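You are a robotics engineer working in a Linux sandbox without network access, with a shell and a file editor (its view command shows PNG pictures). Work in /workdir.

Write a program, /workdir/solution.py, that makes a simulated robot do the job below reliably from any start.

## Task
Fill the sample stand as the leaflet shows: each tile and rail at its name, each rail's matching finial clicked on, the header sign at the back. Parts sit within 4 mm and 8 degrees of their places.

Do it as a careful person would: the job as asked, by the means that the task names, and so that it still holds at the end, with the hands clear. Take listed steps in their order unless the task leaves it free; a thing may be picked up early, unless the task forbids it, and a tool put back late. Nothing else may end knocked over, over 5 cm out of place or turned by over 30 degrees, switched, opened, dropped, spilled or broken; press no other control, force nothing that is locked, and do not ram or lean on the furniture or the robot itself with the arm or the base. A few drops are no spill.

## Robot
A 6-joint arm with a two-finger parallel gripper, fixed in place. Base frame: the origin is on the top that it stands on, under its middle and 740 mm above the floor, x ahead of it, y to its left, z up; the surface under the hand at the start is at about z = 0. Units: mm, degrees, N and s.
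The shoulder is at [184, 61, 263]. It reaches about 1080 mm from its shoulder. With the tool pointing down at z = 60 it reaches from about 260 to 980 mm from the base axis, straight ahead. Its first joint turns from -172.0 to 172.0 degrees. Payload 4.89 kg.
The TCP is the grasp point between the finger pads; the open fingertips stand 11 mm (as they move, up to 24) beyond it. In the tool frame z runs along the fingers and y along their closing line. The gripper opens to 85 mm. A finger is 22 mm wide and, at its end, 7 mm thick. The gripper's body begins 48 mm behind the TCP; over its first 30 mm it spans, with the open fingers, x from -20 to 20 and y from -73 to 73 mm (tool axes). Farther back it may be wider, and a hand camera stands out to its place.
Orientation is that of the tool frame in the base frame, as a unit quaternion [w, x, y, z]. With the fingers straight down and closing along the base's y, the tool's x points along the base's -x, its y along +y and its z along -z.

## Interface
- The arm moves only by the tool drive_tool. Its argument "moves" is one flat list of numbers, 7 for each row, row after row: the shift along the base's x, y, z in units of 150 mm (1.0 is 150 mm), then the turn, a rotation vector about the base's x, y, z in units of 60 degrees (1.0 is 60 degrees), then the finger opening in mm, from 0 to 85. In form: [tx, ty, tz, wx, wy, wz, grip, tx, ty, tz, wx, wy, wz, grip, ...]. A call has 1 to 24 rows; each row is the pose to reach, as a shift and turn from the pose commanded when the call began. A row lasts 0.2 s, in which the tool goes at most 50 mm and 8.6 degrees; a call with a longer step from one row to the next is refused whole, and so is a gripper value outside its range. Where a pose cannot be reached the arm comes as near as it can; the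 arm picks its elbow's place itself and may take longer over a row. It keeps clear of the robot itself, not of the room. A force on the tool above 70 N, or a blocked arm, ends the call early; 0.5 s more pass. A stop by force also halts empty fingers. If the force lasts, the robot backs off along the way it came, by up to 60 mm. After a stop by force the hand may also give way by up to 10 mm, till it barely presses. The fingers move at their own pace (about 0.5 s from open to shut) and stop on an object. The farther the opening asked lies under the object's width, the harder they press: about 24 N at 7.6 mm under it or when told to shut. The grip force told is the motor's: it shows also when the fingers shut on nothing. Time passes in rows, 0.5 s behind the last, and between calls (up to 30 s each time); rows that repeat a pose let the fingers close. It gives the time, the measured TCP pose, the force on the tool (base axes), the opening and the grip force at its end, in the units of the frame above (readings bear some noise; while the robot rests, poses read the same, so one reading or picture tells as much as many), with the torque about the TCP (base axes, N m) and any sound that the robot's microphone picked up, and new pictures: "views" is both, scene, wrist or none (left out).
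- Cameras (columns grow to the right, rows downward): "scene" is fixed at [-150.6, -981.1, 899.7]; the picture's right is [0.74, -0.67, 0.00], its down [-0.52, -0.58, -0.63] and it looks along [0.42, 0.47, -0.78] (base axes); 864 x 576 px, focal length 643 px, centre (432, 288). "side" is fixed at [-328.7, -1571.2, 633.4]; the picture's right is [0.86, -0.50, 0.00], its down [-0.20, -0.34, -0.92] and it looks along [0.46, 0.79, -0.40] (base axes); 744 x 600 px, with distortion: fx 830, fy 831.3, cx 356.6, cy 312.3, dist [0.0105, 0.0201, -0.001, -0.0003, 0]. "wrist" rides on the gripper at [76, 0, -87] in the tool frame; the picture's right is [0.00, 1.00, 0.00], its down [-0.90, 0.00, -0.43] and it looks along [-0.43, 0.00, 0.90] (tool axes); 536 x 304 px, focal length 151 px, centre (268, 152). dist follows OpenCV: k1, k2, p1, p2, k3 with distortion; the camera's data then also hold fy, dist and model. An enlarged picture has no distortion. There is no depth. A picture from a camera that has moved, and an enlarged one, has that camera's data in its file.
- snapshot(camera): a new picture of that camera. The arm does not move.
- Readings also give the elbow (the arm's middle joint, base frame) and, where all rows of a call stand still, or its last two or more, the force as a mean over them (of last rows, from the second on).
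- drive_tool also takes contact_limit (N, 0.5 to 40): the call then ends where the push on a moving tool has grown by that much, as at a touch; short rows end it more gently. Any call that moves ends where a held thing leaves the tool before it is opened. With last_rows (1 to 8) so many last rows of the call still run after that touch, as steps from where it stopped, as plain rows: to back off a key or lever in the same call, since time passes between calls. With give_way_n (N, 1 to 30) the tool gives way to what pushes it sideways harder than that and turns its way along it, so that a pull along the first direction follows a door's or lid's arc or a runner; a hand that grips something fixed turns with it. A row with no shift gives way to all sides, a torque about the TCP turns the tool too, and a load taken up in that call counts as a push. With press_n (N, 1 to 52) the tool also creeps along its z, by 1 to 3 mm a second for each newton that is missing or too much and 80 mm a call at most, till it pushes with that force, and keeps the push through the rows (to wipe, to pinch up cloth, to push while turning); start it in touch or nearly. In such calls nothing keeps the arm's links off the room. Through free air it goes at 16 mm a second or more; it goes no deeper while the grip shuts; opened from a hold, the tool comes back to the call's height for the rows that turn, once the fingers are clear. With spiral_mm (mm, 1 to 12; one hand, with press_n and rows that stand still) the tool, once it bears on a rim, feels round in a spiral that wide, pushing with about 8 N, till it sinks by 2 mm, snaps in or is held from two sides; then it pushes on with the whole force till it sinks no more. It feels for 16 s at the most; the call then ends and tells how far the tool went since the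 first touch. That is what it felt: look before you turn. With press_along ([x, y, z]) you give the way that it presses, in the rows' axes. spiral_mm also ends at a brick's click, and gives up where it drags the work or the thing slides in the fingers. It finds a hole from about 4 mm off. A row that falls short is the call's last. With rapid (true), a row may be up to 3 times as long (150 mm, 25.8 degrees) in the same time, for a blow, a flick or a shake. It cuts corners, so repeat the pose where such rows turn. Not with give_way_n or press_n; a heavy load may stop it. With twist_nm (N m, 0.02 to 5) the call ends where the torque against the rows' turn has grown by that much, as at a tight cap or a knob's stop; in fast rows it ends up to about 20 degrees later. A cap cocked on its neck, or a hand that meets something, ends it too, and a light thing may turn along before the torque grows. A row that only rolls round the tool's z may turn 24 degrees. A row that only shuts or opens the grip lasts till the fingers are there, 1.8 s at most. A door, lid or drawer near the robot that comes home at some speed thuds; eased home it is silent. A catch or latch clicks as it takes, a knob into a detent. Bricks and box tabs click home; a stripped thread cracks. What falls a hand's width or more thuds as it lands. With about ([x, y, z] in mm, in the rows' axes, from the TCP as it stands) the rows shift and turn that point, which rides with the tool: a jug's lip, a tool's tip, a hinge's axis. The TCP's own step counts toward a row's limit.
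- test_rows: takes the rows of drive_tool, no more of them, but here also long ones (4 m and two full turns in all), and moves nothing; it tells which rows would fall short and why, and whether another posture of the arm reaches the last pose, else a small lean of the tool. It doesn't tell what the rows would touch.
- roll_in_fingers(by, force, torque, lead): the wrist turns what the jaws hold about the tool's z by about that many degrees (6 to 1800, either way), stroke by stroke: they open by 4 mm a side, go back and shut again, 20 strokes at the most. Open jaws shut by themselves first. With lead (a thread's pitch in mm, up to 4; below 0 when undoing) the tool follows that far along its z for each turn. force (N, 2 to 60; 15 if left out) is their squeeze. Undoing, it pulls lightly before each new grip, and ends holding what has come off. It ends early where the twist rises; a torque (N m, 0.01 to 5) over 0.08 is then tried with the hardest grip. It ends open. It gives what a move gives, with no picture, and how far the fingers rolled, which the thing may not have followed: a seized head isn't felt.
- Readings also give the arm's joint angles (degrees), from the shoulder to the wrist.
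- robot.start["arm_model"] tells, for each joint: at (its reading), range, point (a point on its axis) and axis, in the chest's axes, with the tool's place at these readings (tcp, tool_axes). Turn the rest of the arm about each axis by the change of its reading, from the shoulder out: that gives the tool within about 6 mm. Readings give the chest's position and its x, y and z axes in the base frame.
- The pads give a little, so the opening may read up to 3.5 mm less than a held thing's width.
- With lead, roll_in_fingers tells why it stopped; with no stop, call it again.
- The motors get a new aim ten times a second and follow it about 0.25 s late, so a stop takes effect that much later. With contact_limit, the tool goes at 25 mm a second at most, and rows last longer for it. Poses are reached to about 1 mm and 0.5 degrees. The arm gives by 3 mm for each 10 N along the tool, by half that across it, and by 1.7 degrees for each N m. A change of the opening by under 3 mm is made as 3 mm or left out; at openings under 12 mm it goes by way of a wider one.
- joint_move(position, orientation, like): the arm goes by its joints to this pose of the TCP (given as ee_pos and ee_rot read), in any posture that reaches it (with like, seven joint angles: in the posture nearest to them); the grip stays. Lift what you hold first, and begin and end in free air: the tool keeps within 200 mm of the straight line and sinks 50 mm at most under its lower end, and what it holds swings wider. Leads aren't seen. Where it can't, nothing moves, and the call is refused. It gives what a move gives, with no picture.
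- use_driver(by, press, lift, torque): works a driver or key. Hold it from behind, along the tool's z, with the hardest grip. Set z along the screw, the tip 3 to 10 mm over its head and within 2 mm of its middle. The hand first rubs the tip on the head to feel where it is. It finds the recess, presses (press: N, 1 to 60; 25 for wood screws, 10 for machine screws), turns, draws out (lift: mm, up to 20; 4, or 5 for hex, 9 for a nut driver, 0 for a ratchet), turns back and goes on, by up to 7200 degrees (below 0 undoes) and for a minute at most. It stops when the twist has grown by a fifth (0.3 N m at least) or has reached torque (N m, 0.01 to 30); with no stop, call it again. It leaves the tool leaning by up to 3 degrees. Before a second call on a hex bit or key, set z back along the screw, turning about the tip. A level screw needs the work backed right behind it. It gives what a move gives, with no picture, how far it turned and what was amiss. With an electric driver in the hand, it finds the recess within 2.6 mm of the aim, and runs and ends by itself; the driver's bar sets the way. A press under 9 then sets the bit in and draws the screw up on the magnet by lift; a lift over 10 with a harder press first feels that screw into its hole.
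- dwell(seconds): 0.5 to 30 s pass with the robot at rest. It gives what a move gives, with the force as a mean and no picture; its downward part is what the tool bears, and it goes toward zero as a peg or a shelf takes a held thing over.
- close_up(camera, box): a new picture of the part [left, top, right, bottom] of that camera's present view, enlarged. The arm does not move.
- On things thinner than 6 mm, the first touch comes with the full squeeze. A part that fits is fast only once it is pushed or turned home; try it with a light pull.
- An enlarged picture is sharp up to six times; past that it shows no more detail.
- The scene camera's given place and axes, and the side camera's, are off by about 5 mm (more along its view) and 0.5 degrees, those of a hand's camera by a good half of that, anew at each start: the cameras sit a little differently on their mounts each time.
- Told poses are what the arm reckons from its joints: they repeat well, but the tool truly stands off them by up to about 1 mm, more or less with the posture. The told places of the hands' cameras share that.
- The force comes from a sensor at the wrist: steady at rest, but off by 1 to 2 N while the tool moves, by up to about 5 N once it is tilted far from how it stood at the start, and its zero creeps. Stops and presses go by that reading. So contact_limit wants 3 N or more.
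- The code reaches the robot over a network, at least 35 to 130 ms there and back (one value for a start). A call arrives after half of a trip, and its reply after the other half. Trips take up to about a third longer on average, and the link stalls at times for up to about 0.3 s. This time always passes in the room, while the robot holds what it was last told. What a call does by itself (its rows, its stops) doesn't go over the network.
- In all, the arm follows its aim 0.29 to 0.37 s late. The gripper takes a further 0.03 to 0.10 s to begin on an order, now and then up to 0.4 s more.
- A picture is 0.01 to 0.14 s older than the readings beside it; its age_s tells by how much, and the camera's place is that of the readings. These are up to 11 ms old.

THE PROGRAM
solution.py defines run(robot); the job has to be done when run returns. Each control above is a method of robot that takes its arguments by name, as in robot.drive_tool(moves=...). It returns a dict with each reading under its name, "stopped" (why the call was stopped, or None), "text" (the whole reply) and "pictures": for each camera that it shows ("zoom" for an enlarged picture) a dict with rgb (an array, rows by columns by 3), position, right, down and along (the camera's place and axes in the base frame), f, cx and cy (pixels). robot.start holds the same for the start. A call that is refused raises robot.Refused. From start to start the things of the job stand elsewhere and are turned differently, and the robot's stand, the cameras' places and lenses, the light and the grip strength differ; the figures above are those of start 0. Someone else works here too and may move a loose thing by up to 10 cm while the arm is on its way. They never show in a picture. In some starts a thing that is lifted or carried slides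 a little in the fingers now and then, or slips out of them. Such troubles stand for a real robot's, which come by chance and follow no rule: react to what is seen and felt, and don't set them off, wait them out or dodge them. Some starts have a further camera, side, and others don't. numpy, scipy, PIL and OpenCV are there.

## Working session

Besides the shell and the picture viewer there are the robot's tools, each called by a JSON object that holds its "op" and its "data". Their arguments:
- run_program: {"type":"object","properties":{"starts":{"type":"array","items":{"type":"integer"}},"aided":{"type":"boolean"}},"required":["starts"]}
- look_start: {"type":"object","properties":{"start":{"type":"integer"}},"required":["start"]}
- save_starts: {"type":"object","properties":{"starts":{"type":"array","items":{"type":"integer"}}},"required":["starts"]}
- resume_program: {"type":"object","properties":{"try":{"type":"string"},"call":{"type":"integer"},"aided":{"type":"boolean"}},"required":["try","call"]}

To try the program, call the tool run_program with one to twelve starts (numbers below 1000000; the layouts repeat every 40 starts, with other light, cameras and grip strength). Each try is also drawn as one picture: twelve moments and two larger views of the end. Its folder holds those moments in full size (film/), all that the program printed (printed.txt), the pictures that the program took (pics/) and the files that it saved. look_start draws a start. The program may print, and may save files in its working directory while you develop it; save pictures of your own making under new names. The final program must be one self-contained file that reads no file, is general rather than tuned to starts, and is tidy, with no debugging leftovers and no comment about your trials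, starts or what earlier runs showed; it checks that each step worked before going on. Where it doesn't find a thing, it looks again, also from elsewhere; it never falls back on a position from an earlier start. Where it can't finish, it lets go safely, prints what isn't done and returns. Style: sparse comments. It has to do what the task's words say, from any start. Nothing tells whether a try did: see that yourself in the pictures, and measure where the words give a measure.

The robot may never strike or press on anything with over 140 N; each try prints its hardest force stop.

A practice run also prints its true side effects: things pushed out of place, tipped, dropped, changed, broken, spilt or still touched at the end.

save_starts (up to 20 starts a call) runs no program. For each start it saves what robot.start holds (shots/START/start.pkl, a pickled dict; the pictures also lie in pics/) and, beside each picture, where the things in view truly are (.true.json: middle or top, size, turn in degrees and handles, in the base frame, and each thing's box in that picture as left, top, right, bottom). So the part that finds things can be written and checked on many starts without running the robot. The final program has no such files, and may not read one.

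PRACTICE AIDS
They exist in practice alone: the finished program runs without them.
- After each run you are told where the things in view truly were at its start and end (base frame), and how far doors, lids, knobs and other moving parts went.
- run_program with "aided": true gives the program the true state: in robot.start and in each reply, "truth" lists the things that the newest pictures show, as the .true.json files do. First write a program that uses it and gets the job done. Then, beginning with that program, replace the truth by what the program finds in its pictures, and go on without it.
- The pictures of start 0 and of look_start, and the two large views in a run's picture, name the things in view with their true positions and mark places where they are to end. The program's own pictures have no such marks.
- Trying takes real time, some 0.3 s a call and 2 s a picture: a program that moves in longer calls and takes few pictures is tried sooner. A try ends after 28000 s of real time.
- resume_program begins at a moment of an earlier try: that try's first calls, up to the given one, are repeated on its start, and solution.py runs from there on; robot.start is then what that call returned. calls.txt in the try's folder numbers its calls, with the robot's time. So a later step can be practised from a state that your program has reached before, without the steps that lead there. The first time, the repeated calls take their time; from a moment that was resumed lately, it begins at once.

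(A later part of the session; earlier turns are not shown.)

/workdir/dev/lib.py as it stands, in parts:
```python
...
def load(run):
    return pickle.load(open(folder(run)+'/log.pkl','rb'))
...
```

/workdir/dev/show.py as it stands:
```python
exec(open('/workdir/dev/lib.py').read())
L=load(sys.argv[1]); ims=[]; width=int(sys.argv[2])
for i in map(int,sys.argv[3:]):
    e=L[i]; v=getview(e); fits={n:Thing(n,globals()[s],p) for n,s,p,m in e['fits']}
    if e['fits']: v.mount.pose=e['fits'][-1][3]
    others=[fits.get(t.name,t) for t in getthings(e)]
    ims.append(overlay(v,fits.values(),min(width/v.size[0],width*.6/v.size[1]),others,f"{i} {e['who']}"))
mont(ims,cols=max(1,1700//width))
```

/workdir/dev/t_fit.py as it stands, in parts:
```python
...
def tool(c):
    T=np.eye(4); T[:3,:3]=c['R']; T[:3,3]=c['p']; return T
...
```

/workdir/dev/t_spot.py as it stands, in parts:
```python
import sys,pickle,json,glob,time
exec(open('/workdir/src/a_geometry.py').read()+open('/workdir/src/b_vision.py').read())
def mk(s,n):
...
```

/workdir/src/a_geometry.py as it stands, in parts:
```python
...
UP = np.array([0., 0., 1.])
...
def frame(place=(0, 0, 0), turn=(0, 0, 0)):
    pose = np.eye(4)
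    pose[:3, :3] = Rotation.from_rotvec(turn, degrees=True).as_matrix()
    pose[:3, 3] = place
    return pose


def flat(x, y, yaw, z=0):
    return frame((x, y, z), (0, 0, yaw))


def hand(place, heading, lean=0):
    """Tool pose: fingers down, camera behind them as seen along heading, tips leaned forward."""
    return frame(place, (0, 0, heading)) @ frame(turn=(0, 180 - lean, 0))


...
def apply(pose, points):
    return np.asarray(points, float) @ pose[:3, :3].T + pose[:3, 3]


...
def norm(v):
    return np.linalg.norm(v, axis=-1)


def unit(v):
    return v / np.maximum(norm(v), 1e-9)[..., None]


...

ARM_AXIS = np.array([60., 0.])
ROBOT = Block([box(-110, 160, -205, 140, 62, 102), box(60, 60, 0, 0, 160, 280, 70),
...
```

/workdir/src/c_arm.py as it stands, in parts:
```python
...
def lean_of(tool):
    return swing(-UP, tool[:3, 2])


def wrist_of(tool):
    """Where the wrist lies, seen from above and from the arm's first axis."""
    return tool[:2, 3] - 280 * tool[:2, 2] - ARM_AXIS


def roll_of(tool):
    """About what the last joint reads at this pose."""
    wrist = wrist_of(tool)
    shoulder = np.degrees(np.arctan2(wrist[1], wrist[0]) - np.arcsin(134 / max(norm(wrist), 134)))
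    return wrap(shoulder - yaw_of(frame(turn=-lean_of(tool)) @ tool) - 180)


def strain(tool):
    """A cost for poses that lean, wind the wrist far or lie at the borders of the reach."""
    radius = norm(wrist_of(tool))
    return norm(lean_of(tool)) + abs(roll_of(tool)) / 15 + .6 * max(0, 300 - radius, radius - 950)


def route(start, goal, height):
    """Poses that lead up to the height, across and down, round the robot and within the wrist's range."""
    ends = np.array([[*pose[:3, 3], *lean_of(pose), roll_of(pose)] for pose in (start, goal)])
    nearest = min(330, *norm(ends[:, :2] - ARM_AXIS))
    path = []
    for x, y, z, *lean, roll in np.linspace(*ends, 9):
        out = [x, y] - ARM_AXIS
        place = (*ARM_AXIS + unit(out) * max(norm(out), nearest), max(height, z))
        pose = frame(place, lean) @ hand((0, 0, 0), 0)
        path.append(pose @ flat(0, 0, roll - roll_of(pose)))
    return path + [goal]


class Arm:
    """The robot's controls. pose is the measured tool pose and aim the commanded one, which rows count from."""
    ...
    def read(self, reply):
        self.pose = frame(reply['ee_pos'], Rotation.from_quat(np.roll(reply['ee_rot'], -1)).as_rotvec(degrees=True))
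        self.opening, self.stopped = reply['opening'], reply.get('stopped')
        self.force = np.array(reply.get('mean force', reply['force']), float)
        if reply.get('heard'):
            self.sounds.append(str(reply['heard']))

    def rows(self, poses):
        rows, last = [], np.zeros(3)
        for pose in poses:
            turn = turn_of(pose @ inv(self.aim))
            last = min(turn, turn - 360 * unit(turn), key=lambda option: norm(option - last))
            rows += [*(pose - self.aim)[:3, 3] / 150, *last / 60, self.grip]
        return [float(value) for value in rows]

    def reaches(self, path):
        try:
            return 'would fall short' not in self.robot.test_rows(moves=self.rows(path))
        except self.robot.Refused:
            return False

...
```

View /tmp/o.png

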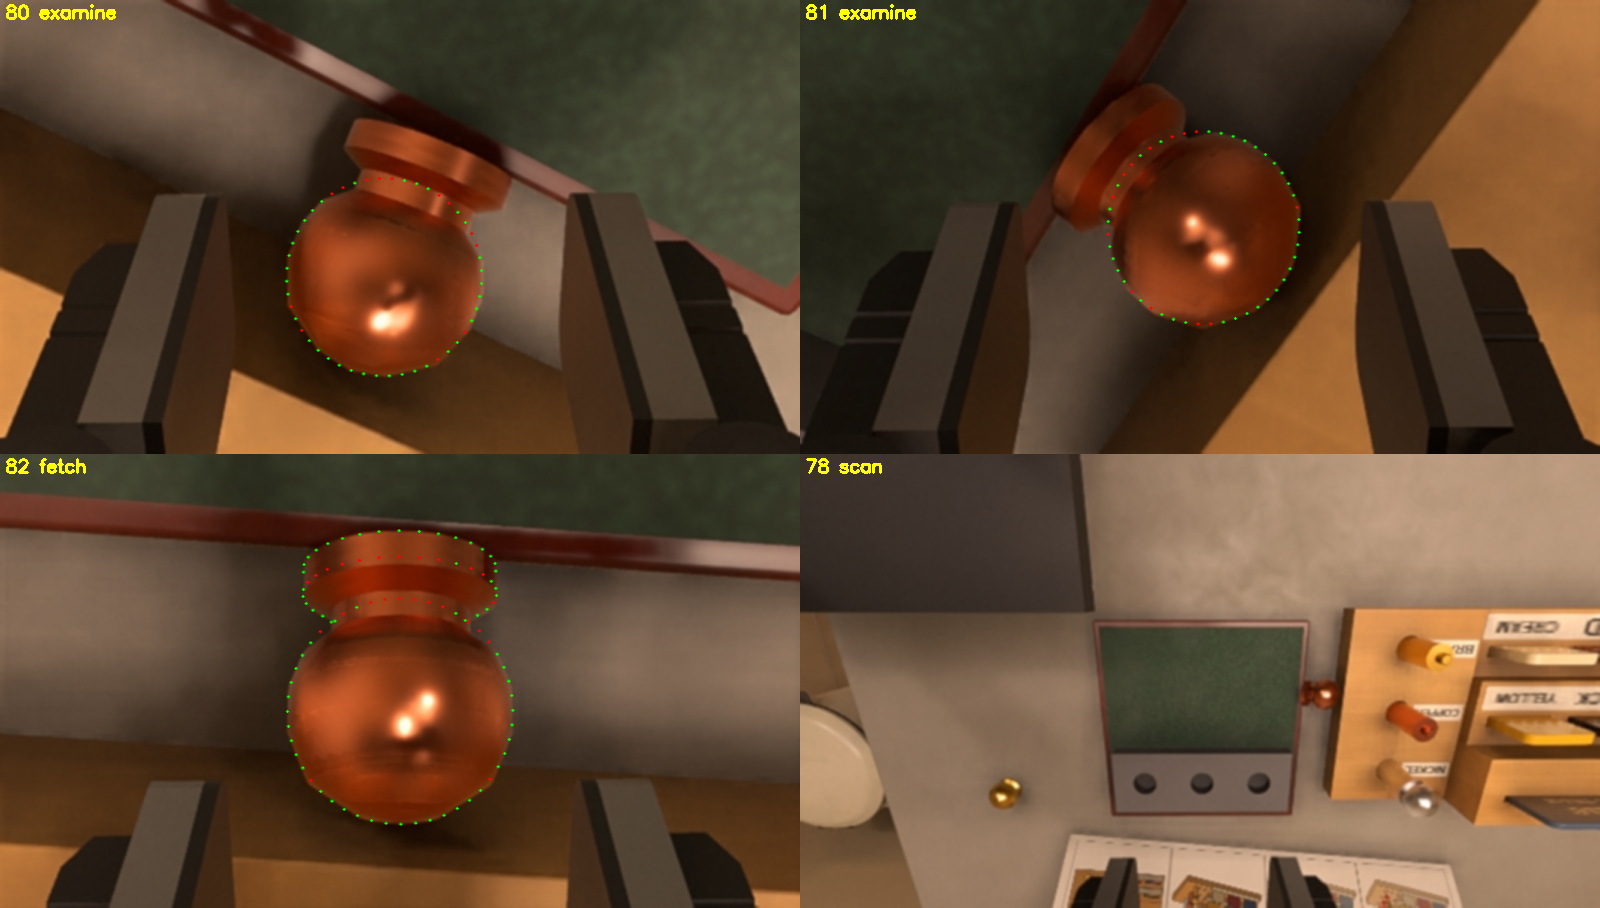

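```bash
cd /workdir; grep -B9 -A4 FEEL runs/010_start41/trace.txt | cut -c1-260 | head -60; grep -h -E "^\[[0-9]+\] (sight|inserted)" runs/010_start74/trace.txt | cut -c1-150
```

```text
[156] seated yellow tile True [ 0.02 -0.32  0.59] yaw -0.3 up [-0.38  0.25]
[160]  fit fetch black tile v[38] 0.77 d[-0.13  0.42  0.02] [ 0.21 -0.01  0.11]
[166] fetched black tile o 8.0 lean [-0.11  0.23  0.  ] roll -36 -36.3
[171]  fit sight stand v[39] 0.87 d[ 0.1  -0.21  0.06] [-0.01  0.   -0.  ]
[171]  fit sight stand v[40] 0.98 d[ 0. -0. -0.] [0. 0. 0.] mount [ 0.59 -0.64 -0.8 ] [-0.16  0.34  0.31]
[171]  fit sight black tile v[39, 40] 0.79 d[0.54 0.15 0.09] [-0.06 -0.11  0.32]
[171] sight black tile in hand [ 0.54 -0.15 76.09] [-0.11 -0.06] over seat [ 0.32  0.62 38.18] yaw 0.4 up [-0.12  0.21]
[174]   stop: stopped in row 9: the force on the tool changed by as much as was asked; the commanded pose now lies on the ro [ 575.8 -303.9  124.4] F [-0.3 -0.3 -1.3] o 8.0
[190]   stop: stopped in row 2: it sank and bears again, or is held from two sides; the commanded pose is now the measured o [ 572.2 -301.1  110.1] F [0.41 0.41 5.91] o 8.0
[190] FEEL [ 572.2 -301.1  110.1] [0.41 0.41 5.91] mean force: [0.41, 0.41, 5.91] | joints allow a turn about the tool's z of: [210.0, -130.0] | the tool went since the first touch: [-3.6, 3.5, 0.2] | stopped in row 2: it sank and bears again, or is held from 
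[190] inserted black tile [3.01 0.03 0.03] yaw 0.0 up [ 0.35 -2.03] lean [-2.06 -0.45  0.  ] roll -42
[192]  fit is_seated black tile v[41] 0.91 d[ 0.12  0.77 -0.55] [0.26 1.99 0.39]
[192] seated black tile True [ 0.12  0.77 -0.55] yaw 0.4 up [ 1.99 -0.26]
[196]  fit fetch green tile v[42] 0.81 d[-0.38  0.22  0.06] [-0.07 -0.03  0.06]
[122] sight header sign in hand [ 0.49 -0.46 76.88] [-0.1   0.56] over seat [ 0.49  0.59 38.55] yaw 0.3 up [ 0.05 -0.56]
[125] inserted header sign [-0.3   0.91  0.45] yaw -0.1 up [0.04 0.02] lean [ 0.57 -0.11  0.  ] roll -41
[143] sight yellow tile in hand [ 0.15 -0.05 75.66] [0.04 0.18] over seat [ 0.39  0.27 38.42] yaw 0.2 up [ 0.25 -0.12]
[146] inserted yellow tile [-0.35  0.23  0.42] yaw 0.3 up [ 0.19 -0.16] lean [ 0.   -0.11  0.  ] roll -42
[162] sight black tile in hand [ 0.81 -0.17 76.37] [-0.02  0.09] over seat [ 0.84 -0.23 38.2 ] yaw 0.5 up [0.01 0.05]
[166] inserted black tile [0.3  0.31 0.11] yaw 0.0 up [-0.12  0.02] lean [ 0.11  0.12 -0.  ] roll -37
[183] sight green tile in hand [ 0.09  0.14 75.64] [ 0.34 -0.14] over seat [-0.2  -0.9  38.14] yaw 0.1 up [0.41 0.35]
[186] inserted green tile [-0.27  0.32  0.24] yaw 0.1 up [0.01 0.03] lean [-0.12  0.34  0.  ] roll -33
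[203] sight cream tile in hand [-0.16 -0.23 76.05] [-0.11  0.29] over seat [ 0.33  1.   38.6 ] yaw 0.2 up [-0.31 -0.41]
[224] inserted cream tile [2.16 1.32 0.01] yaw -0.9 up [-0.34 -0.74] lean [-0.46  0.23  0.  ] roll -36
[244] sight red tile in hand [ 0.6  -0.4  75.44] [0.09 0.3 ] over seat [-1.14  0.01 38.44] yaw -0.5 up [ 0.1  -0.32]
[248] inserted red tile [-0.18  0.67 -0.06] yaw 0.1 up [-0.02 -0.3 ] lean [-0.    0.11  0.  ] roll -33
[264] sight blue tile in hand [ 0.24 -0.38 75.83] [-0.    0.37] over seat [-0.2  -0.51 38.12] yaw 0.1 up [ 0.1  -0.13]
[282] inserted blue tile [-0.79  0.71  0.99] yaw 1.0 up [ 2.51 -0.95] lean [-0.53 -2.53  0.  ] roll -30
[299] sight nickel rail in hand [ 0.79  0.15 78.22] [0.17 0.2 ] over seat [ 0.36 -0.19 47.55] yaw 15.1 up [-0.28 -0.03]
[303] inserted nickel rail [-0.02 -0.54  0.96] yaw 15.2 up [0.   0.37] lean [ 0.61 -0.08  0.  ] roll 3
[321] sight copper rail in hand [ 1.16 -0.04 78.35] [0.1  0.18] over seat [ 1.17 -0.92 47.76] yaw 44.9 up [-0.02 -0.27]
[325] inserted copper rail [0.08 0.07 1.36] yaw 44.9 up [-0.07 -0.18] lean [ 0.  0. -0.] roll -7
[340] sight brass rail in hand [ 0.81  0.21 78.57] [0.26 0.09] over seat [ 0.23 -0.98 47.39] yaw 29.7 up [ 0.42 -0.23]
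[344] inserted brass rail [-0.75 -0.21  1.29] yaw 29.9 up [ 0.36 -0.2 ] lean [ 0.02 -0.26  0.  ] roll -2
[385] sight nickel finial in hand [-1.5   0.21 31.03] [14.87 -0.1 ] over seat [-0.1  -1.53 37.54] yaw 135.2 up [0.1  0.05]
[387] sight nickel finial in hand [-1.45  0.26 30.99] [14.89 -0.14] over seat [ 0.36 -0.22 32.28] yaw 135.2 up [ 0.18 -0.  ]
[393] inserted nickel finial [-0.13  0.3   0.68] yaw 135.0 up [-0.1  -0.03] lean [12.59  8.08 -0.  ] roll 3
```

```bash
cd /workdir; grep -h "fit sight .* finial" runs/010_*/trace.txt | cut -c1-150;  grep -H "fit sight .* finial" runs/010_*/trace.txt | cut -c1-70
```

```text
[396]  fit sight nickel finial v[73, 74] 0.34 d[-0.05 -4.29  1.01] [ 0.42 -0.02 -0.  ]
[396]  fit sight nickel finial v[73, 74] 0.52 d[ 0.12 -1.04  5.98] [1.95 0.05 0.  ]
[398]  fit sight nickel finial v[75, 76] 0.56 d[-0.02 -0.09 -0.17] [-0.3  -0.02 -0.  ]
[398]  fit sight nickel finial v[75, 76] 0.67 d[-0.15  1.81  2.94] [-0.91 -0.17  0.  ]
[454]  fit sight copper finial v[83, 84] 0.72 d[ 0.1   0.12 -0.93] [-0.47 -0.05  0.  ]
[401]  fit sight nickel finial v[80, 81] 0.74 d[-0.09  0.27  0.29] [-0.25 -0.1   0.  ]
[446]  fit sight copper finial v[88, 89] 0.68 d[ 0.2  -0.46 -1.19] [ 0.23  0.14 -0.  ]
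[490]  fit sight brass finial v[96, 97] 0.81 d[-0.39  0.22 -0.52] [-0.06 -0.2   0.  ]
[423]  fit sight nickel finial v[75, 76] 0.79 d[ 0.42 -0.22 -0.1 ] [-0.13 -0.02 -0.  ]
[385]  fit sight nickel finial v[69, 70] 0.43 d[ 1.14 -0.53  0.25] [-0.74 -1.31  0.  ]
[385]  fit sight nickel finial v[69, 70] 0.77 d[-1.64  1.19  5.18] [ 0.06 -0.08  0.  ]
[387]  fit sight nickel finial v[71, 72] 0.79 d[-0.01  0.06  0.06] [ 0.03 -0.04  0.  ]
[350]  fit sight nickel finial v[64, 65] 0.80 d[0.8  0.62 4.28] [ 0.02 -0.02 -0.  ]
[352]  fit sight nickel finial v[66, 67] 0.77 d[0.07 0.06 0.18] [ 0.16 -0.15  0.  ]
[398]  fit sight copper finial v[74, 75] 0.73 d[ 0.19 -0.01 -0.98] [-0.07  0.14  0.  ]
[448]  fit sight brass finial v[82, 83] 0.82 d[-0.17  0.06 -1.23] [ 0.02 -0.04  0.  ]
runs/010_start40/trace.txt:[396]  fit sight nickel finial v[73, 74] 0.
runs/010_start40/trace.txt:[396]  fit sight nickel finial v[73, 74] 0.
runs/010_start40/trace.txt:[398]  fit sight nickel finial v[75, 76] 0.
runs/010_start40/trace.txt:[398]  fit sight nickel finial v[75, 76] 0.
runs/010_start40/trace.txt:[454]  fit sight copper finial v[83, 84] 0.
runs/010_start41/trace.txt:[401]  fit sight nickel finial v[80, 81] 0.
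runs/010_start41/trace.txt:[446]  fit sight copper finial v[88, 89] 0.
runs/010_start41/trace.txt:[490]  fit sight brass finial v[96, 97] 0.8
runs/010_start54/trace.txt:[423]  fit sight nickel finial v[75, 76] 0.
runs/010_start74/trace.txt:[385]  fit sight nickel finial v[69, 70] 0.
runs/010_start74/trace.txt:[385]  fit sight nickel finial v[69, 70] 0.
runs/010_start74/trace.txt:[387]  fit sight nickel finial v[71, 72] 0.
runs/010_start75/trace.txt:[350]  fit sight nickel finial v[64, 65] 0.
runs/010_start75/trace.txt:[352]  fit sight nickel finial v[66, 67] 0.
runs/010_start75/trace.txt:[398]  fit sight copper finial v[74, 75] 0.
runs/010_start75/trace.txt:[448]  fit sight brass finial v[82, 83] 0.8
```

```bash
cd /workdir; grep -v unreach runs/010_start75/trace.txt | sed -n '/brass rail True/,/seated nickel finial/p' | cut -c1-170;  grep -v unreach runs/010_start40/trace.txt | sed -n '/brass rail True/,/seated nickel finial/p' | cut -c1-170; python3 dev/show.py 10:40 560 70 71 72 73 74 75 76 77
```

```text
[294] seated brass rail True [-0.24 -0.24  0.19] yaw 60.0 up [-0.02 -0.05]
[305] scan 
     0.54 0.82 [2.51 0.58 1.57] [368.55 -59.07  13.97] 
     0.45 0.77 [2.81 0.1  0.12] [ 95.61 186.73  14.13] 
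     0.47 0.54 [2.46 1.16 0.82] [288.34 176.34  19.82] 
     0.41 0.30 [ 2.43  0.03 -0.04] [396.03  75.47  43.27] 
     0.41 0.26 [ 2.5   0.05 -0.04] [381.52 181.07  42.07] 
     0.40 0.22 [ 2.47  0.03 -0.04] [387.91 129.58  41.57] 
     0.30 0.40 [3.08 0.07 0.1 ] [244.32 374.9   42.  ] 
     0.22 0.45 [3.01 0.11 0.15] [253.63 345.26  44.53] 
     0.27 0.35 [2.91 0.39 0.43] [317.74 349.45  46.4 ]
[315]  fit examine ball v[61] 0.71 d[ 3.    0.46 -0.57] [-0. -0. -0.]
[318]  fit examine ball v[61, 62] 0.75 d[ 0.17 -0.15  0.4 ] [-0.  0.  0.]
[318] examine ('[ 98.79 187.04  -4.54] yaw 0.0 up [0. 0.]', array([2.61, 0.19, 0.21], dtype=float32))
[339]  fit fetch nickel finial v[63] 0.73 d[-0.18 -1.23 -0.07] [ 0. -0.  0.]
[344] fetched nickel finial o 26.7 lean [-21.21  21.21   0.  ] roll -6 -5.3
[350]  fit sight stand v[64] 0.75 d[ 0.29 -0.05 -0.09] [-0.    0.01 -0.01]
[350]  fit sight stand v[65] 0.89 d[-0.  0. -0.] [-0. -0. -0.] mount [ 5.34 -4.91  4.59] [-0.16 -0.2  -0.47]
[350]  fit sight nickel rail v[64, 65] 0.84 d[-0.04  0.03  0.04] [0.28 0.28 0.  ]
[350]  fit sight nickel finial v[64, 65] 0.80 d[0.8  0.62 4.28] [ 0.02 -0.02 -0.  ]
[350] sight nickel finial in hand [-7.97 -0.13 32.45] [28.67  0.  ] over seat [-0.28  2.19 36.65] yaw 45.3 up [-0.34  0.12]
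[352]  fit sight stand v[66] 0.77 d[ 0.02  0.09 -0.07] [-0.    0.01  0.04]
[352]  fit sight stand v[67] 0.89 d[-0.  0. -0.] [-0. -0. -0.] mount [ 5.44 -4.96  4.61] [-0.16 -0.21 -0.47]
[352]  fit sight nickel rail v[66, 67] 0.80 d[0.01 0.02 0.  ] [ 0.04 -0.02  0.  ]
[352]  fit sight nickel finial v[66, 67] 0.77 d[0.07 0.06 0.18] [ 0.16 -0.15  0.  ]
[352] sight nickel finial in hand [-7.97 -0.13 32.25] [28.86 -0.01] over seat [ 0.82  0.02 32.22] yaw 45.3 up [-0.31 -0.05]
[354]   stop: stopped in row 11: the force on the tool changed by as much as was asked; the commanded pose now lies on the r [372.7 304.9 123. ] F [-1.  -1.   2.2] o 26.7
[356]   HEARD snap F [-2.8 -1.2 19.1]
[357] inserted nickel finial [-0.27  0.13  0.53] yaw 44.8 up [0.06 0.06] lean [-13.47  26.92   0.  ] roll -1
[360]  fit is_seated nickel finial v[68] 0.92 d[-0.44 -0.11  1.68] [ 0.29 -1.13  0.  ]
[297] seated brass rail True [0.06 0.46 0.12] yaw -15.1 up [-0.19  0.1 ]
[313] scan 
     0.57 0.79 [2.45 1.22 0.86] [ 178.31 -768.24   14.05] 
     0.51 0.81 [2.56 0.6  1.52] [ 255.66 -909.97   16.54] 
     0.42 0.59 [2.81 0.15 0.11] [ 232.92 -781.48   21.12] 
     0.29 0.56 [3.03 0.15 0.18] [ 372.52 -565.35   47.66] 
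     0.25 0.53 [2.49 0.62 0.74] [ 370.22 -536.11   52.91] 
     0.30 0.37 [3.1  0.07 0.11] [ 240.33 -517.83   41.21] 
     0.34 0.28 [ 2.37  0.01 -0.06] [ 362.17 -831.08   44.  ] 
     0.32 0.29 [ 2.37  0.01 -0.04] [ 365.66 -723.17   44.48] 
     0.24 0.40 [3.04 0.15 0.18] [ 255.95 -542.1    46.63]
[319]  fit examine ball v[61] 0.60 d[-0.29  1.92  0.66] [-0. -0. -0.]
[324]  fit examine ball v[61, 62] 0.44 d[-0.87  0.96 -1.95] [-0. -0. -0.]
[324] examine None
[329]  fit examine ball v[63] 0.21 d[-1.65  0.48 -0.64] [ 0. -0. -0.]
[329] examine None
[333]  fit examine ball v[64] 0.22 d[ 0.42  6.3  -0.94] [ 0.  0. -0.]
[333] examine None
[337]  fit examine ball v[65] 0.25 d[ 4.06  0.55 -1.53] [-0.  0. -0.]
[337] examine None
[340]  fit examine ball v[66] 0.21 d[-0.49 -0.91  1.78] [-0.  0.  0.]
[340] examine None
[345]  fit examine ball v[67] 0.26 d[-1.42  0.61 -0.56] [-0. -0.  0.]
[345] examine None
[363] scan 
     0.42 0.55 [2.76 0.14 0.13] [ 234.16 -783.16   18.51] 
     0.31 0.50 [3.07 0.06 0.1 ] [ 241.78 -519.55   48.99] 
     0.35 0.28 [ 2.36  0.02 -0.05] [ 363.05 -830.25   43.47] 
     0.24 0.47 [2.82 0.4  0.44] [ 318.81 -539.48   49.02] 
     0.33 0.28 [ 2.33  0.02 -0.05] [ 364.7  -776.94   44.12] 
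     0.25 0.38 [2.86 0.34 0.49] [ 265.97 -561.06   46.22]
[369]  fit examine ball v[70] 0.52 d[ 0.28  1.52 -0.76] [-0.  0.  0.]
[374]  fit examine ball v[70, 71] 0.51 d[ 0.6  -0.61  1.5 ] [ 0. -0. -0.]
[374] examine ('[ 235.04 -782.26    0.75] yaw -0.0 up [-0. -0.]', array([2.67, 0.15, 0.21], dtype=float32))
[385]  fit fetch nickel finial v[72] 0.56 d[ 0.25 -0.6  -0.02] [0. 0. 0.]
[391] fetched nickel finial o 26.4 lean [ 0.    0.05 -0.  ] roll 3 3.2
[396]  fit sight stand v[73] 0.84 d[ 0.76  0.25 -0.04] [-0.01 -0.01  0.1 ]
[396]  fit sight stand v[74] 0.96 d[ 0. -0. -0.] [-0.  0. -0.] mount [ 5.55  1.23 -1.99] [ 0.23 -0.55 -0.14]
[396]  fit sight nickel rail v[73, 74] 0.86 d[-0.06 -0.12  0.07] [ 0.24 -0.11 -0.  ]
[396]  fit sight nickel finial v[73, 74] 0.34 d[-0.05 -4.29  1.01] [ 0.42 -0.02 -0.  ]
[396]  fit sight nickel finial v[73, 74] 0.52 d[ 0.12 -1.04  5.98] [1.95 0.05 0.  ]
[396] sight nickel finial in hand [-1.04  0.12 30.16] [-1.95  0.05] over seat [ 0.62  0.9  38.1 ] yaw 104.9 up [2.07 0.58]
[398]  fit sight stand v[75] 0.86 d[ 0.21 -0.07 -0.1 ] [-0.01  0.   -0.01]
[398]  fit sight stand v[76] 0.95 d[ 0. -0.  0.] [ 0.  0. -0.] mount [ 5.6   1.22 -1.88] [ 0.22 -0.55 -0.14]
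[398]  fit sight nickel rail v[75, 76] 0.89 d[ 0.   -0.09  0.03] [-0.09 -0.03 -0.  ]
[398]  fit sight nickel finial v[75, 76] 0.56 d[-0.02 -0.09 -0.17] [-0.3  -0.02 -0.  ]
[398]  fit sight nickel finial v[75, 76] 0.67 d[-0.15  1.81  2.94] [-0.91 -0.17  0.  ]
[398] sight nickel finial in hand [ 0.67 -0.03 27.16] [-1.04 -0.12] over seat [-2.14 -1.03 35.88] yaw 104.9 up [-0.92 -0.39]
[402]   stop: stopped in row 11: the force on the tool changed by as much as was asked; the commanded pose now lies on the r [ 372.9 -584.9  119.2] F [ 0.1 -0.1  1.6] o 2
[404]   HEARD snap F [-0.1  1.1 17.6]
[406] inserted nickel finial [-0.08  0.16  0.38] yaw 104.9 up [-0.4  -0.26] lean [-1.31 -0.59  0.  ] roll 0
[408]  fit is_seated nickel finial v[77] 0.84 d[ 0.26  0.42 -0.07] [-0.21 -0.03  0.  ]
```

View /tmp/o.png

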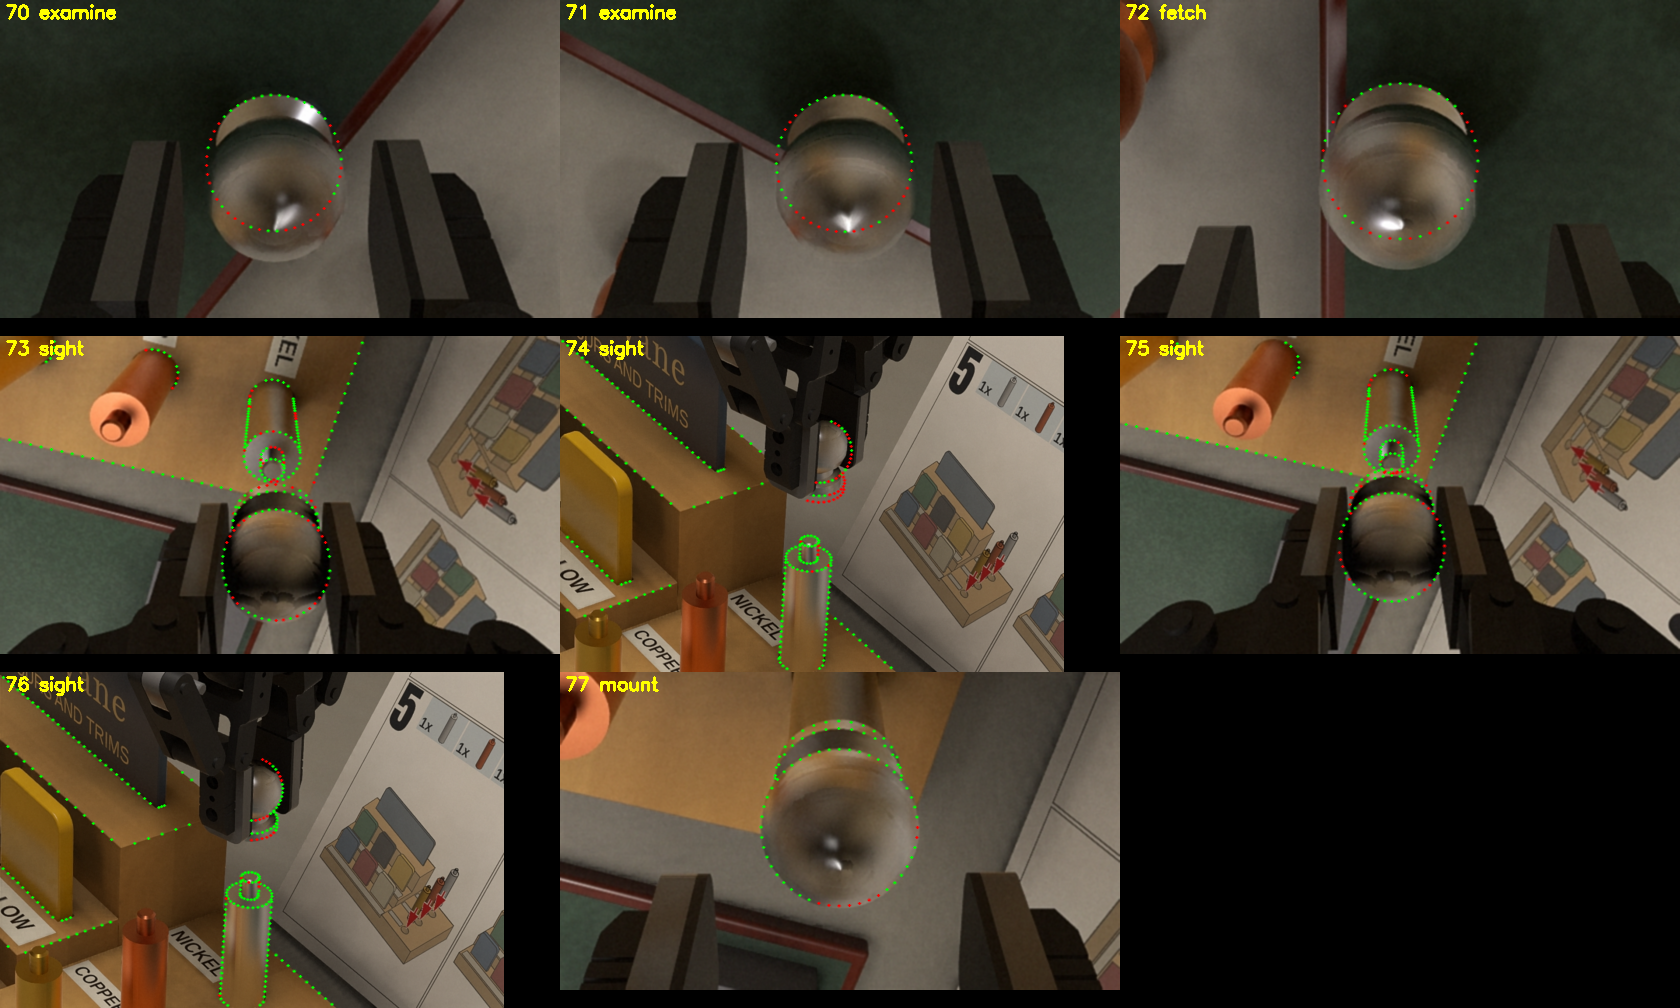

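```bash
cd /workdir; python3 - <<'E'
s=open('src/c_arm.py').read()
a=s.index('def wrist_of'); b=s.index('def route')
s=s[:a]+'''def wrist_of(tool):
    """The middles of the wrist's three joints, from the tool inward."""
    last = tool[:3, 3] - 242 * tool[:3, 2]
    x, y, _ = last - SHOULDER
    turn = np.arctan2(y, x) - np.arcsin(134 / max(np.hypot(x, y), 134))
    side = np.array([-np.sin(turn), np.cos(turn), 0])
    middle = last - 100 * unit(np.cross(tool[:3, 2], side))
    return np.array([last, middle, middle - 134 * side])


def roll_of(tool):
    """What the last joint reads at this pose."""
    last, middle, _ = wrist_of(tool)
    x, y, _ = (last - middle) @ tool[:3, :3]
    return np.degrees(np.arctan2(y, -x))


def strain(tool):
    """A cost for poses that lean, wind the wrist far or lie at the borders of the reach; infinite beyond them."""
    wrist = wrist_of(tool)[2] - SHOULDER
    lean, roll, near, far = norm(lean_of(tool)), abs(roll_of(tool)), norm(wrist[:2]), norm(wrist)
    if lean > 62 or roll > 165 or near < 125 or far > 810:
        return np.inf
    return lean + roll / 15 + .6 * max(0, 170 - near, far - 785)


'''+s[b:]
s=s.replace("nearest = min(330, *norm(ends[:, :2] - ARM_AXIS))","nearest = min(330, *norm(ends[:, :2] - SHOULDER[:2]))").replace("out = [x, y] - ARM_AXIS","out = [x, y] - SHOULDER[:2]").replace("(*ARM_AXIS + unit(out)","(*SHOULDER[:2] + unit(out)")
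open('src/c_arm.py','w').write(s)
s=open('src/a_geometry.py').read()
s=s.replace("ARM_AXIS = np.array([60., 0.])","SHOULDER = np.array([60., 0., 263.])")
open('src/a_geometry.py','w').write(s)
E
cat src/a_geometry.py src/b_vision.py src/c_arm.py > solution.py; cat >> solution.py <<'E'

def run(robot):
    import pickle
    arm = Arm(robot); rng = np.random.default_rng(0); out = []
    while len(out) < 500:
        t = rng.uniform(-110, 110); r = rng.uniform(150, 1050); z = rng.uniform(20, 300)
        lean = rng.choice([0, rng.uniform(0, 60), 45]); d = rng.uniform(0, 360)
        pose = frame(apply(flat(60, 0, t), (r, 0, z)), apply(flat(0, 0, d), (lean, 0, 0))) @ hand((0, 0, 0), rng.uniform(0, 360))
        w = wrist_of(pose)[2] - SHOULDER
        if abs(roll_of(pose)) > 165 or 260 < norm(w[:2]) and norm(w) < 790 and rng.random() > .15 or norm(w) > 830: continue
        path = route(arm.aim, pose, 0)
        try: text = robot.test_rows(moves=arm.rows(path))
        except robot.Refused as e: text = 'refused ' + str(e)
        out.append((pose, str(text), path))
    pickle.dump(out, open('reach.pkl', 'wb'))
E
```

```text
(no output)
```

{"op": "run_program", "data": {"starts": [1], "aided": true}}

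```text
start 1: the program ran to its end; ended at 67 s after 500 calls; force stops 0; side effects: none; picture: runs/011_start1/film.png
truly, at the start (base frame, mm): sample stand middle [520.0, -300.0, 45.0], turned -180.0 degrees; blue enamel tile middle [777.0, -305.0, 47.0], turned 180.0 degrees; red enamel tile middle [873.0, -365.0, 47.0], turned 180.0 degrees; cream enamel tile middle [777.0, -245.0, 47.0], turned 180.0 degrees; green enamel tile middle [873.0, -245.0, 47.0], turned 180.0 degrees; black enamel tile middle [777.0, -365.0, 47.0], turned 180.0 degrees; yellow enamel tile middle [873.0, -305.0, 47.0], turned 180.0 degrees; header sign middle [825.0, -420.0, 49.0], turned 180.0 degrees; brass rail sample middle [230.0, -370.0, 56.0], turned -180.0 degrees; copper rail sample middle [175.0, -370.0, 56.0], turned -180.0 degrees; nickel rail sample middle [285.0, -370.0, 56.0], turned -180.0 degrees; brass finial middle [190.0, -174.0, 16.0], turned -1.0 degrees; copper finial middle [322.0, -175.0, 16.0], turned -79.0 degrees; nickel finial middle [234.0, -231.0, 25.0], turned 24.0 degrees; tile board middle [825.0, -320.0, 14.0], turned 180.0 degrees
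truly, at the end (base frame, mm): sample stand middle [520.0, -300.0, 45.0], turned -180.0 degrees; blue enamel tile middle [777.0, -305.0, 47.0], turned 180.0 degrees; red enamel tile middle [873.0, -365.0, 47.0], turned 180.0 degrees; cream enamel tile middle [777.0, -245.0, 47.0], turned 180.0 degrees; green enamel tile middle [873.0, -245.0, 47.0], turned 180.0 degrees; black enamel tile middle [777.0, -365.0, 47.0], turned 180.0 degrees; yellow enamel tile middle [873.0, -305.0, 47.0], turned 180.0 degrees; header sign middle [825.0, -420.0, 49.0], turned 180.0 degrees; brass rail sample middle [230.0, -370.0, 56.0], turned -180.0 degrees; copper rail sample middle [175.0, -370.0, 56.0], turned -180.0 degrees; nickel rail sample middle [285.0, -370.0, 56.0], turned -180.0 degrees; brass finial middle [190.0, -174.0, 16.0], turned -1.0 degrees; copper finial middle [322.0, -175.0, 16.0], turned -79.0 degrees; nickel finial middle [234.0, -231.0, 25.0], turned 24.0 degrees; tile board middle [825.0, -320.0, 14.0], turned 180.0 degrees
```

```bash
cd /workdir; cat > dev/t_reach.py <<'E'
import re,collections
src=''.join(open(f'/workdir/src/{f}.py').read() for f in ('a_geometry','b_vision','c_arm')); exec(src)
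import pickle
np.set_printoptions(precision=0,suppress=True,linewidth=200)
out=pickle.load(open('/workdir/runs/011_start1/reach.pkl','rb'))
print(collections.Counter(re.sub(r'[-\d.]+','#',t)[:130] for _,t,_ in out).most_common(6))
R=[]
for p,t,path in out:
    w=wrist_of(p)-SHOULDER
    side=unit(w[1]-w[2]); f=np.cross(side,UP)
    R.append((w[2]@f,w[2][2],norm(w[2]),norm(lean_of(p)),w[0]@f,'would fall short' not in t, norm(p[:2,3]-[60,0]),p[2,3], int(re.search(r'\d+',t)[0]) if 'would fall short' in t else 0))
R=np.array(R)
for lo in range(-100,270,20):
    m=(R[:,0]>=lo)&(R[:,0]<lo+20)
    print(lo,m.sum(),R[m,5].sum(), 'bad z',R[m&(R[:,5]==0),1][:8],'good z',R[m&(R[:,5]==1),1][:8])
for lo in range(780,830,5):
    m=(R[:,2]>=lo)&(R[:,2]<lo+5); print(lo,m.sum(),R[m,5].sum())
print(R[(R[:,0]>200)&(R[:,2]<805)&(R[:,5]==0)])
E
python3 dev/t_reach.py
```

```text
[("{'stopped': None, 'text': 'every row is in reach', 'every row is in reach': '', 'truth': [{'name': 'sample stand', 'centre': [#, #", 291), ('{\'stopped\': None, \'text\': "would fall short: row #, #, # (row #: the arm would meet the robot\'s body; short by # mm and # degrees;', 63), ('{\'stopped\': None, \'text\': "would fall short: row #, # (row #: the arm would meet the robot\'s body; short by # mm and # degrees; no', 55), ('{\'stopped\': None, \'text\': "would fall short: row #, #, #, # (row #: the arm would meet the robot\'s body; short by # mm and # degre', 41), ('{\'stopped\': None, \'text\': "would fall short: row #, #, #, #, # (row #: the arm would meet the robot\'s body; short by # mm and # de', 23), ("{'stopped': None, 'text': 'would fall short: row #, # (row #: joint # at its end (# is at the shoulder); short by # mm and # degre", 14)]
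-100 13 0.0 bad z [156.  59. -91. -14. 149.  54.  -7. 279.] good z []
-80 7 0.0 bad z [ 194.  207.   30. -114.  258.   27.  138.] good z []
-60 2 0.0 bad z [-16. 151.] good z []
-40 4 0.0 bad z [ 89. 134.  26. 271.] good z []
-20 13 0.0 bad z [-61. 205. -38. -30. 200. 218. 111.  45.] good z []
0 13 0.0 bad z [ 45.   1. 121. 265.  55. 101. 157.  24.] good z []
20 16 2.0 bad z [252.  85. 149.  90. 157. 137.  99.  99.] good z [269. 222.]
40 21 3.0 bad z [275.  75.  50.  57.   4. 280.  33. 101.] good z [183. 253. 181.]
60 20 5.0 bad z [132. 105.  76. -24.  73.  51. 251.  99.] good z [235. 160. 210. 276. 274.]
80 16 6.0 bad z [ 161.   98.   45.   76.   35.  259. -115.   26.] good z [203. 197. 165. 202. 162. 206.]
100 17 4.0 bad z [  97. -105.    8.   48.   67.   26.  256.  -88.] good z [187. 199. 117. 140.]
120 25 11.0 bad z [ 20. 232. 217. 177.  -1. 142.  30.  22.] good z [238. 107.  78. 239. 172. 108. 144.  80.]
140 25 12.0 bad z [  3. 227.  -5.  -9. 109.  84. 170.   0.] good z [117.  54. 128. -35. 191. 124. 268. 131.]
160 28 23.0 bad z [ 65. 132.  51. 158.  11.] good z [-22. 161. 171. 244.  48. -48.  59. 244.]
180 29 19.0 bad z [ 72. 218. 212. 174.   3. 202.  76. 203.] good z [ 12.  43.  97. 219.   5. 213.  97.  29.]
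200 32 22.0 bad z [ 89. 134. 208. 198. 185. 131.  43.  66.] good z [255.  72. 164.  98. 124. 130.  71. 187.]
220 34 26.0 bad z [194.  78. 253.   2.  66.  54. 168. 208.] good z [202.   8.  51. 164. 148. 196. 100. -95.]
240 25 18.0 bad z [ 114. -120.  218.  205.   89.  142.  102.] good z [ 29.  37. 253. 258.  88.  92.  30. -21.]
260 4 3.0 bad z [168.] good z [170.  64.  56.]
780 0 0.0
785 1 1.0
790 8 8.0
795 6 6.0
800 4 4.0
805 8 8.0
810 4 4.0
815 8 8.0
820 8 1.0
825 7 0.0
[[ 221.  194.  294.   48.  321.    0.  315.  290.    7.]
 [ 472.  167.  501.   45.  572.    0.  579.  262.    6.]
 [ 213.   89.  230.   45.  307.    0.  247.  147.    6.]
 [ 227.   78.  241.   45.  300.    0.  158.  102.    8.]
 [ 204.  134.  244.   42.  304.    0.  414.  211.    9.]
 [ 237.  253.  347.    7.  337.    0.  389.  284.    8.]
 [ 294.  128.  321.    0.  394.    0.  417.  149.    7.]
 [ 250.  114.  275.   45.  322.    0.  518.  276.    8.]
 [ 434.  279.  515.    0.  534.    0.  550.  300.    9.]
 [ 244. -120.  272.   53.  311.    0.  529.   70.    9.]
 [ 204.  208.  291.    0.  304.    0.  332.  229.    8.]
 [ 413.   13.  413.   45.  483.    0.  346.   34.    8.]
 [ 214.  198.  292.    2.  314.    0.  350.  222.    8.]
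 [ 257.  218.  337.   45.  342.    0.  232.  256.    7.]
 [ 249.  205.  323.   45.  343.    0.  284.  264.    7.]
 [ 209.  185.  279.   45.  280.    0.  154.  207.    9.]
 [ 258.   89.  273.   50.  329.    0.  176.  126.    9.]
 [ 209.  131.  247.   46.  300.    0.  367.  185.    8.]
 [ 235.    2.  235.   45.  306.    0.  171.   24.    9.]
 [ 203.   43.  208.   45.  276.    0.  226.   67.    7.]
 [ 211.   66.  221.   45.  295.    0.  185.  104.    9.]
 [ 481.   27.  482.    6.  581.    0.  619.   60.    8.]
 [ 223.   66.  233.    0.  323.    0.  350.   87.    9.]
 [ 205.  111.  233.    0.  305.    0.  333.  132.    9.]
 [ 219.  148.  264.   45.  301.    0.  184.  183.    8.]
 [ 248.  142.  286.   33.  342.    0.  483.  237.    8.]
 [ 220.   54.  227.   39.  310.    0.  221.   87.    9.]
 [ 235.  168.  289.   45.  307.    0.  223.  190.    9.]
 [ 245.  102.  266.   45.  344.    0.  481.  212.    8.]
 [ 273.  168.  321.   45.  353.    0.  228.  201.    7.]
 [ 228.  208.  309.    0.  328.    0.  354.  229.    9.]]
```

```bash
cd /workdir; cat >> dev/t_reach.py <<'E'
print('-----')
rows=[]
for (p,t,path),r in zip(out,R):
    w=wrist_of(p); side=unit(w[1]-w[2]); q1=np.degrees(np.arctan2(-side[0],side[1]))
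    rows.append(q1)
    if r[0]>150 and r[2]<810 and not r[5] and q1>-105: print(round(q1),r[:5],r[6:8],lean_of(p),t[40:150])
q=np.array(rows)
m=(R[:,0]>160)&(R[:,2]<810)
print('good',np.sort(q[m&(R[:,5]==1)])[:20]); print('bad',np.sort(q[m&(R[:,5]==0)]))
m=(q>-100)
for lo in range(0,200,20):
    k=m&(R[:,0]>=lo)&(R[:,0]<lo+20)
    print(lo,k.sum(),R[k,5].sum(), 'bad z',np.sort(R[k&(R[:,5]==0),1]),'good z',np.sort(R[k&(R[:,5]==1),1])[:5])
E
python3 dev/t_reach.py | sed -n '/-----/,$p'
```

```text
-----
116 [221. 194. 294.  48. 321.] [315. 290.] [ 19. -44.   0.] ort: row 7, 8, 9, 10 (row 7: the arm would meet the robot's body; short by 99.0 mm and 34.0 degrees; no clear 
95 [472. 167. 501.  45. 572.] [579. 262.] [  5. -45.   0.] ort: row 6, 7, 8, 9, 10 (row 6: the arm would meet the robot's body; short by 69.0 mm and 22.0 degrees; anothe
111 [213.  89. 230.  45. 307.] [247. 147.] [ -0. -45.   0.] ort: row 6, 7, 8, 9, 10 (row 6: the arm would meet the robot's body; short by 70.0 mm and 33.0 degrees; anothe
77 [167.  65. 179.  35. 264.] [312. 153.] [  4. -35.   0.] ort: row 8, 9, 10 (row 8: the arm would meet the robot's body; short by 81.0 mm and 10.0 degrees; another post
53 [237. 253. 347.   7. 337.] [389. 284.] [ 7.  1. -0.] ort: row 8, 9, 10 (row 8: the arm would meet the robot's body; short by 29.0 mm and 5.0 degrees; no clear post
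-51 [181. 218. 284.  45. 252.] [159. 239.] [35. 28. -0.] ort: row 9, 10 (row 9: the arm would meet the robot's body; short by 44.0 mm and 18.0 degrees; no clear postur
89 [294. 128. 321.   0. 394.] [417. 149.] [ 0. -0.  0.] ort: row 7, 8, 9, 10 (row 7: the arm would meet the robot's body; short by 95.0 mm and 14.0 degrees; another p
72 [250. 114. 275.  45. 322.] [518. 276.] [45. -5.  0.] ort: row 8, 9, 10 (row 8: the arm would meet the robot's body; short by 112.0 mm and 18.0 degrees; another pos
-73 [ 244. -120.  272.   53.  311.] [529.  70.] [-33. -41.   0.] ort: row 9, 10 (row 9: the arm would meet the robot's body; short by 24.0 mm and 4.0 degrees; no clear posture
40 [195. 212. 289.  45. 274.] [279. 243.] [-1. 45.  0.] ort: row 9, 10 (row 9: the arm would meet the robot's body; short by 23.0 mm and 2.0 degrees; no clear posture
-55 [184.   3. 184.  45. 269.] [162.  42.] [ 3. 45. -0.] ort: row 9, 10 (row 9: the arm would meet the robot's body; short by 53.0 mm and 15.0 degrees; no clear postur
59 [214. 198. 292.   2. 314.] [350. 222.] [ 2.  0. -0.] ort: row 8, 9, 10 (row 8: the arm would meet the robot's body; short by 55.0 mm and 12.0 degrees; another post
89 [257. 218. 337.  45. 342.] [232. 256.] [-29. -34.   0.] ort: row 7, 8, 9, 10 (row 7: the arm would meet the robot's body; short by 47.0 mm and 27.0 degrees; no clear 
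58 [190. 202. 277.  45. 289.] [262. 278.] [-30. -34.   0.] ort: row 8, 9, 10 (row 8: the arm would meet the robot's body; short by 36.0 mm and 20.0 degrees; no clear pos
102 [195.  76. 209.  45. 291.] [340. 194.] [ 21. -40.   0.] ort: row 7, 8, 9, 10 (row 7: the arm would meet the robot's body; short by 61.0 mm and 11.0 degrees; another p
110 [198. 203. 283.  45. 286.] [192. 247.] [-10. -44.   0.] ort: row 6, 7, 8, 9, 10 (row 6: the arm would meet the robot's body; short by 67.0 mm and 13.0 degrees; no cle
110 [249. 205. 323.  45. 343.] [284. 264.] [ -1. -45.   0.] ort: row 7, 8, 9, 10 (row 7: the arm would meet the robot's body; short by 94.0 mm and 38.0 degrees; no clear 
73 [153. 109. 188.   0. 253.] [286. 130.] [-0. -0.  0.] ort: row 8, 9, 10 (row 8: the arm would meet the robot's body; short by 114.0 mm and 5.0 degrees; another post
-80 [209. 185. 279.  45. 280.] [154. 207.] [43. 15. -0.] ort: row 9, 10 (row 9: the arm would meet the robot's body; short by 23.0 mm and 9.0 degrees; no clear posture
-86 [235.   2. 235.  45. 306.] [171.  24.] [43. 12. -0.] ort: row 9, 10 (row 9: the arm would meet the robot's body; short by 35.0 mm and 19.0 degrees; no clear postur
67 [159. 187. 245.  26. 256.] [204. 206.] [-21. -14.   0.] ort: row 8, 9, 10 (row 8: the arm would meet the robot's body; short by 56.0 mm and 8.0 degrees; no clear post
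-61 [211.  66. 221.  45. 295.] [185. 104.] [ 9. 44. -0.] ort: row 9, 10 (row 9: the arm would meet the robot's body; short by 17.0 mm and 1.0 degrees; no clear posture
67 [219. 148. 264.  45. 301.] [184. 183.] [-41. -18.   0.] ort: row 8, 9, 10 (row 8: the arm would meet the robot's body; short by 67.0 mm and 21.0 degrees; another post
58 [248. 142. 286.  33. 342.] [483. 237.] [30. 13. -0.] ort: row 8, 9, 10 (row 8: the arm would meet the robot's body; short by 50.0 mm and 10.0 degrees; another post
38 [185. 224. 290.   0. 285.] [315. 245.] [ 0.  0. -0.] ort: row 9, 10 (row 9: the arm would meet the robot's body; short by 28.0 mm and 8.0 degrees; no clear posture
-84 [220.  54. 227.  39. 310.] [221.  87.] [20. 34. -0.] ort: row 9, 10 (row 9: the arm would meet the robot's body; short by 52.0 mm and 4.0 degrees; no clear posture
51 [178. 158. 238.   0. 278.] [308. 179.] [ 0.  0. -0.] ort: row 9, 10 (row 9: the arm would meet the robot's body; short by 73.0 mm and 17.0 degrees; no clear postur
56 [199. 196. 280.  18. 296.] [301. 205.] [-5. 17.  0.] ort: row 8, 9, 10 (row 8: the arm would meet the robot's body; short by 17.0 mm and 1.0 degrees; no clear post
98 [273. 168. 321.  45. 353.] [228. 201.] [-29. -35.   0.] ort: row 7, 8, 9, 10 (row 7: the arm would meet the robot's body; short by 73.0 mm and 38.0 degrees; another p
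63 [169.  11. 170.  45. 263.] [330. 140.] [ -3. -45.   0.] ort: row 7, 8, 9, 10 (row 7: the arm would meet the robot's body; short by 53.0 mm and 6.0 degrees; another po
good [-116. -113. -110. -110. -109. -107. -106. -101. -100.  -99.  -99.  -99.  -99.  -98.  -96.  -96.  -95.  -93.  -92.  -91.]
bad [-156. -153. -143. -136. -127. -125. -124. -123. -123. -121. -120. -117. -116. -116. -115. -115. -113. -111.  -86.  -84.  -80.  -73.  -61.  -55.  -51.   38.   40.   51.   53.   56.   58.   58.   59.
   63.   67.   72.   77.   89.   89.   95.   98.  102.  110.  110.  111.  116.]
0 8 0.0 bad z [  1.  45.  86.  98. 115. 254. 262. 265.] good z []
20 11 1.0 bad z [ 38.  57.  81.  85.  90.  99.  99. 110. 137. 213.] good z [269.]
40 15 2.0 bad z [-96.   2.   4.  33.  47.  57.  75. 101. 108. 112. 140. 275. 280.] good z [181. 253.]
60 17 3.0 bad z [-24.  51.  73.  74.  76.  99. 105. 116. 123. 132. 218. 242. 251. 270.] good z [210. 235. 274.]
80 16 6.0 bad z [-115.   26.   35.   36.   45.   76.   96.   98.  161.  259.] good z [162. 165. 197. 202. 203.]
100 14 4.0 bad z [-105.  -88.    1.    8.   12.   26.   81.   97.  233.  256.] good z [117. 140. 187. 199.]
120 21 9.0 bad z [-93. -53.  -1.  10.  20.  22.  30.  77.  80. 142. 167. 217.] good z [ 78.  80. 107. 108. 144.]
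140 20 11.0 bad z [-122.   -9.   -6.    0.    3.    4.  109.  170.  187.] good z [-35.  54. 117. 124. 128.]
160 26 23.0 bad z [ 11.  65. 158.] good z [-48. -22.   4.  43.  44.]
180 27 19.0 bad z [  3.  76. 196. 202. 203. 212. 218. 224.] good z [ 5. 12. 17. 25. 29.]
```

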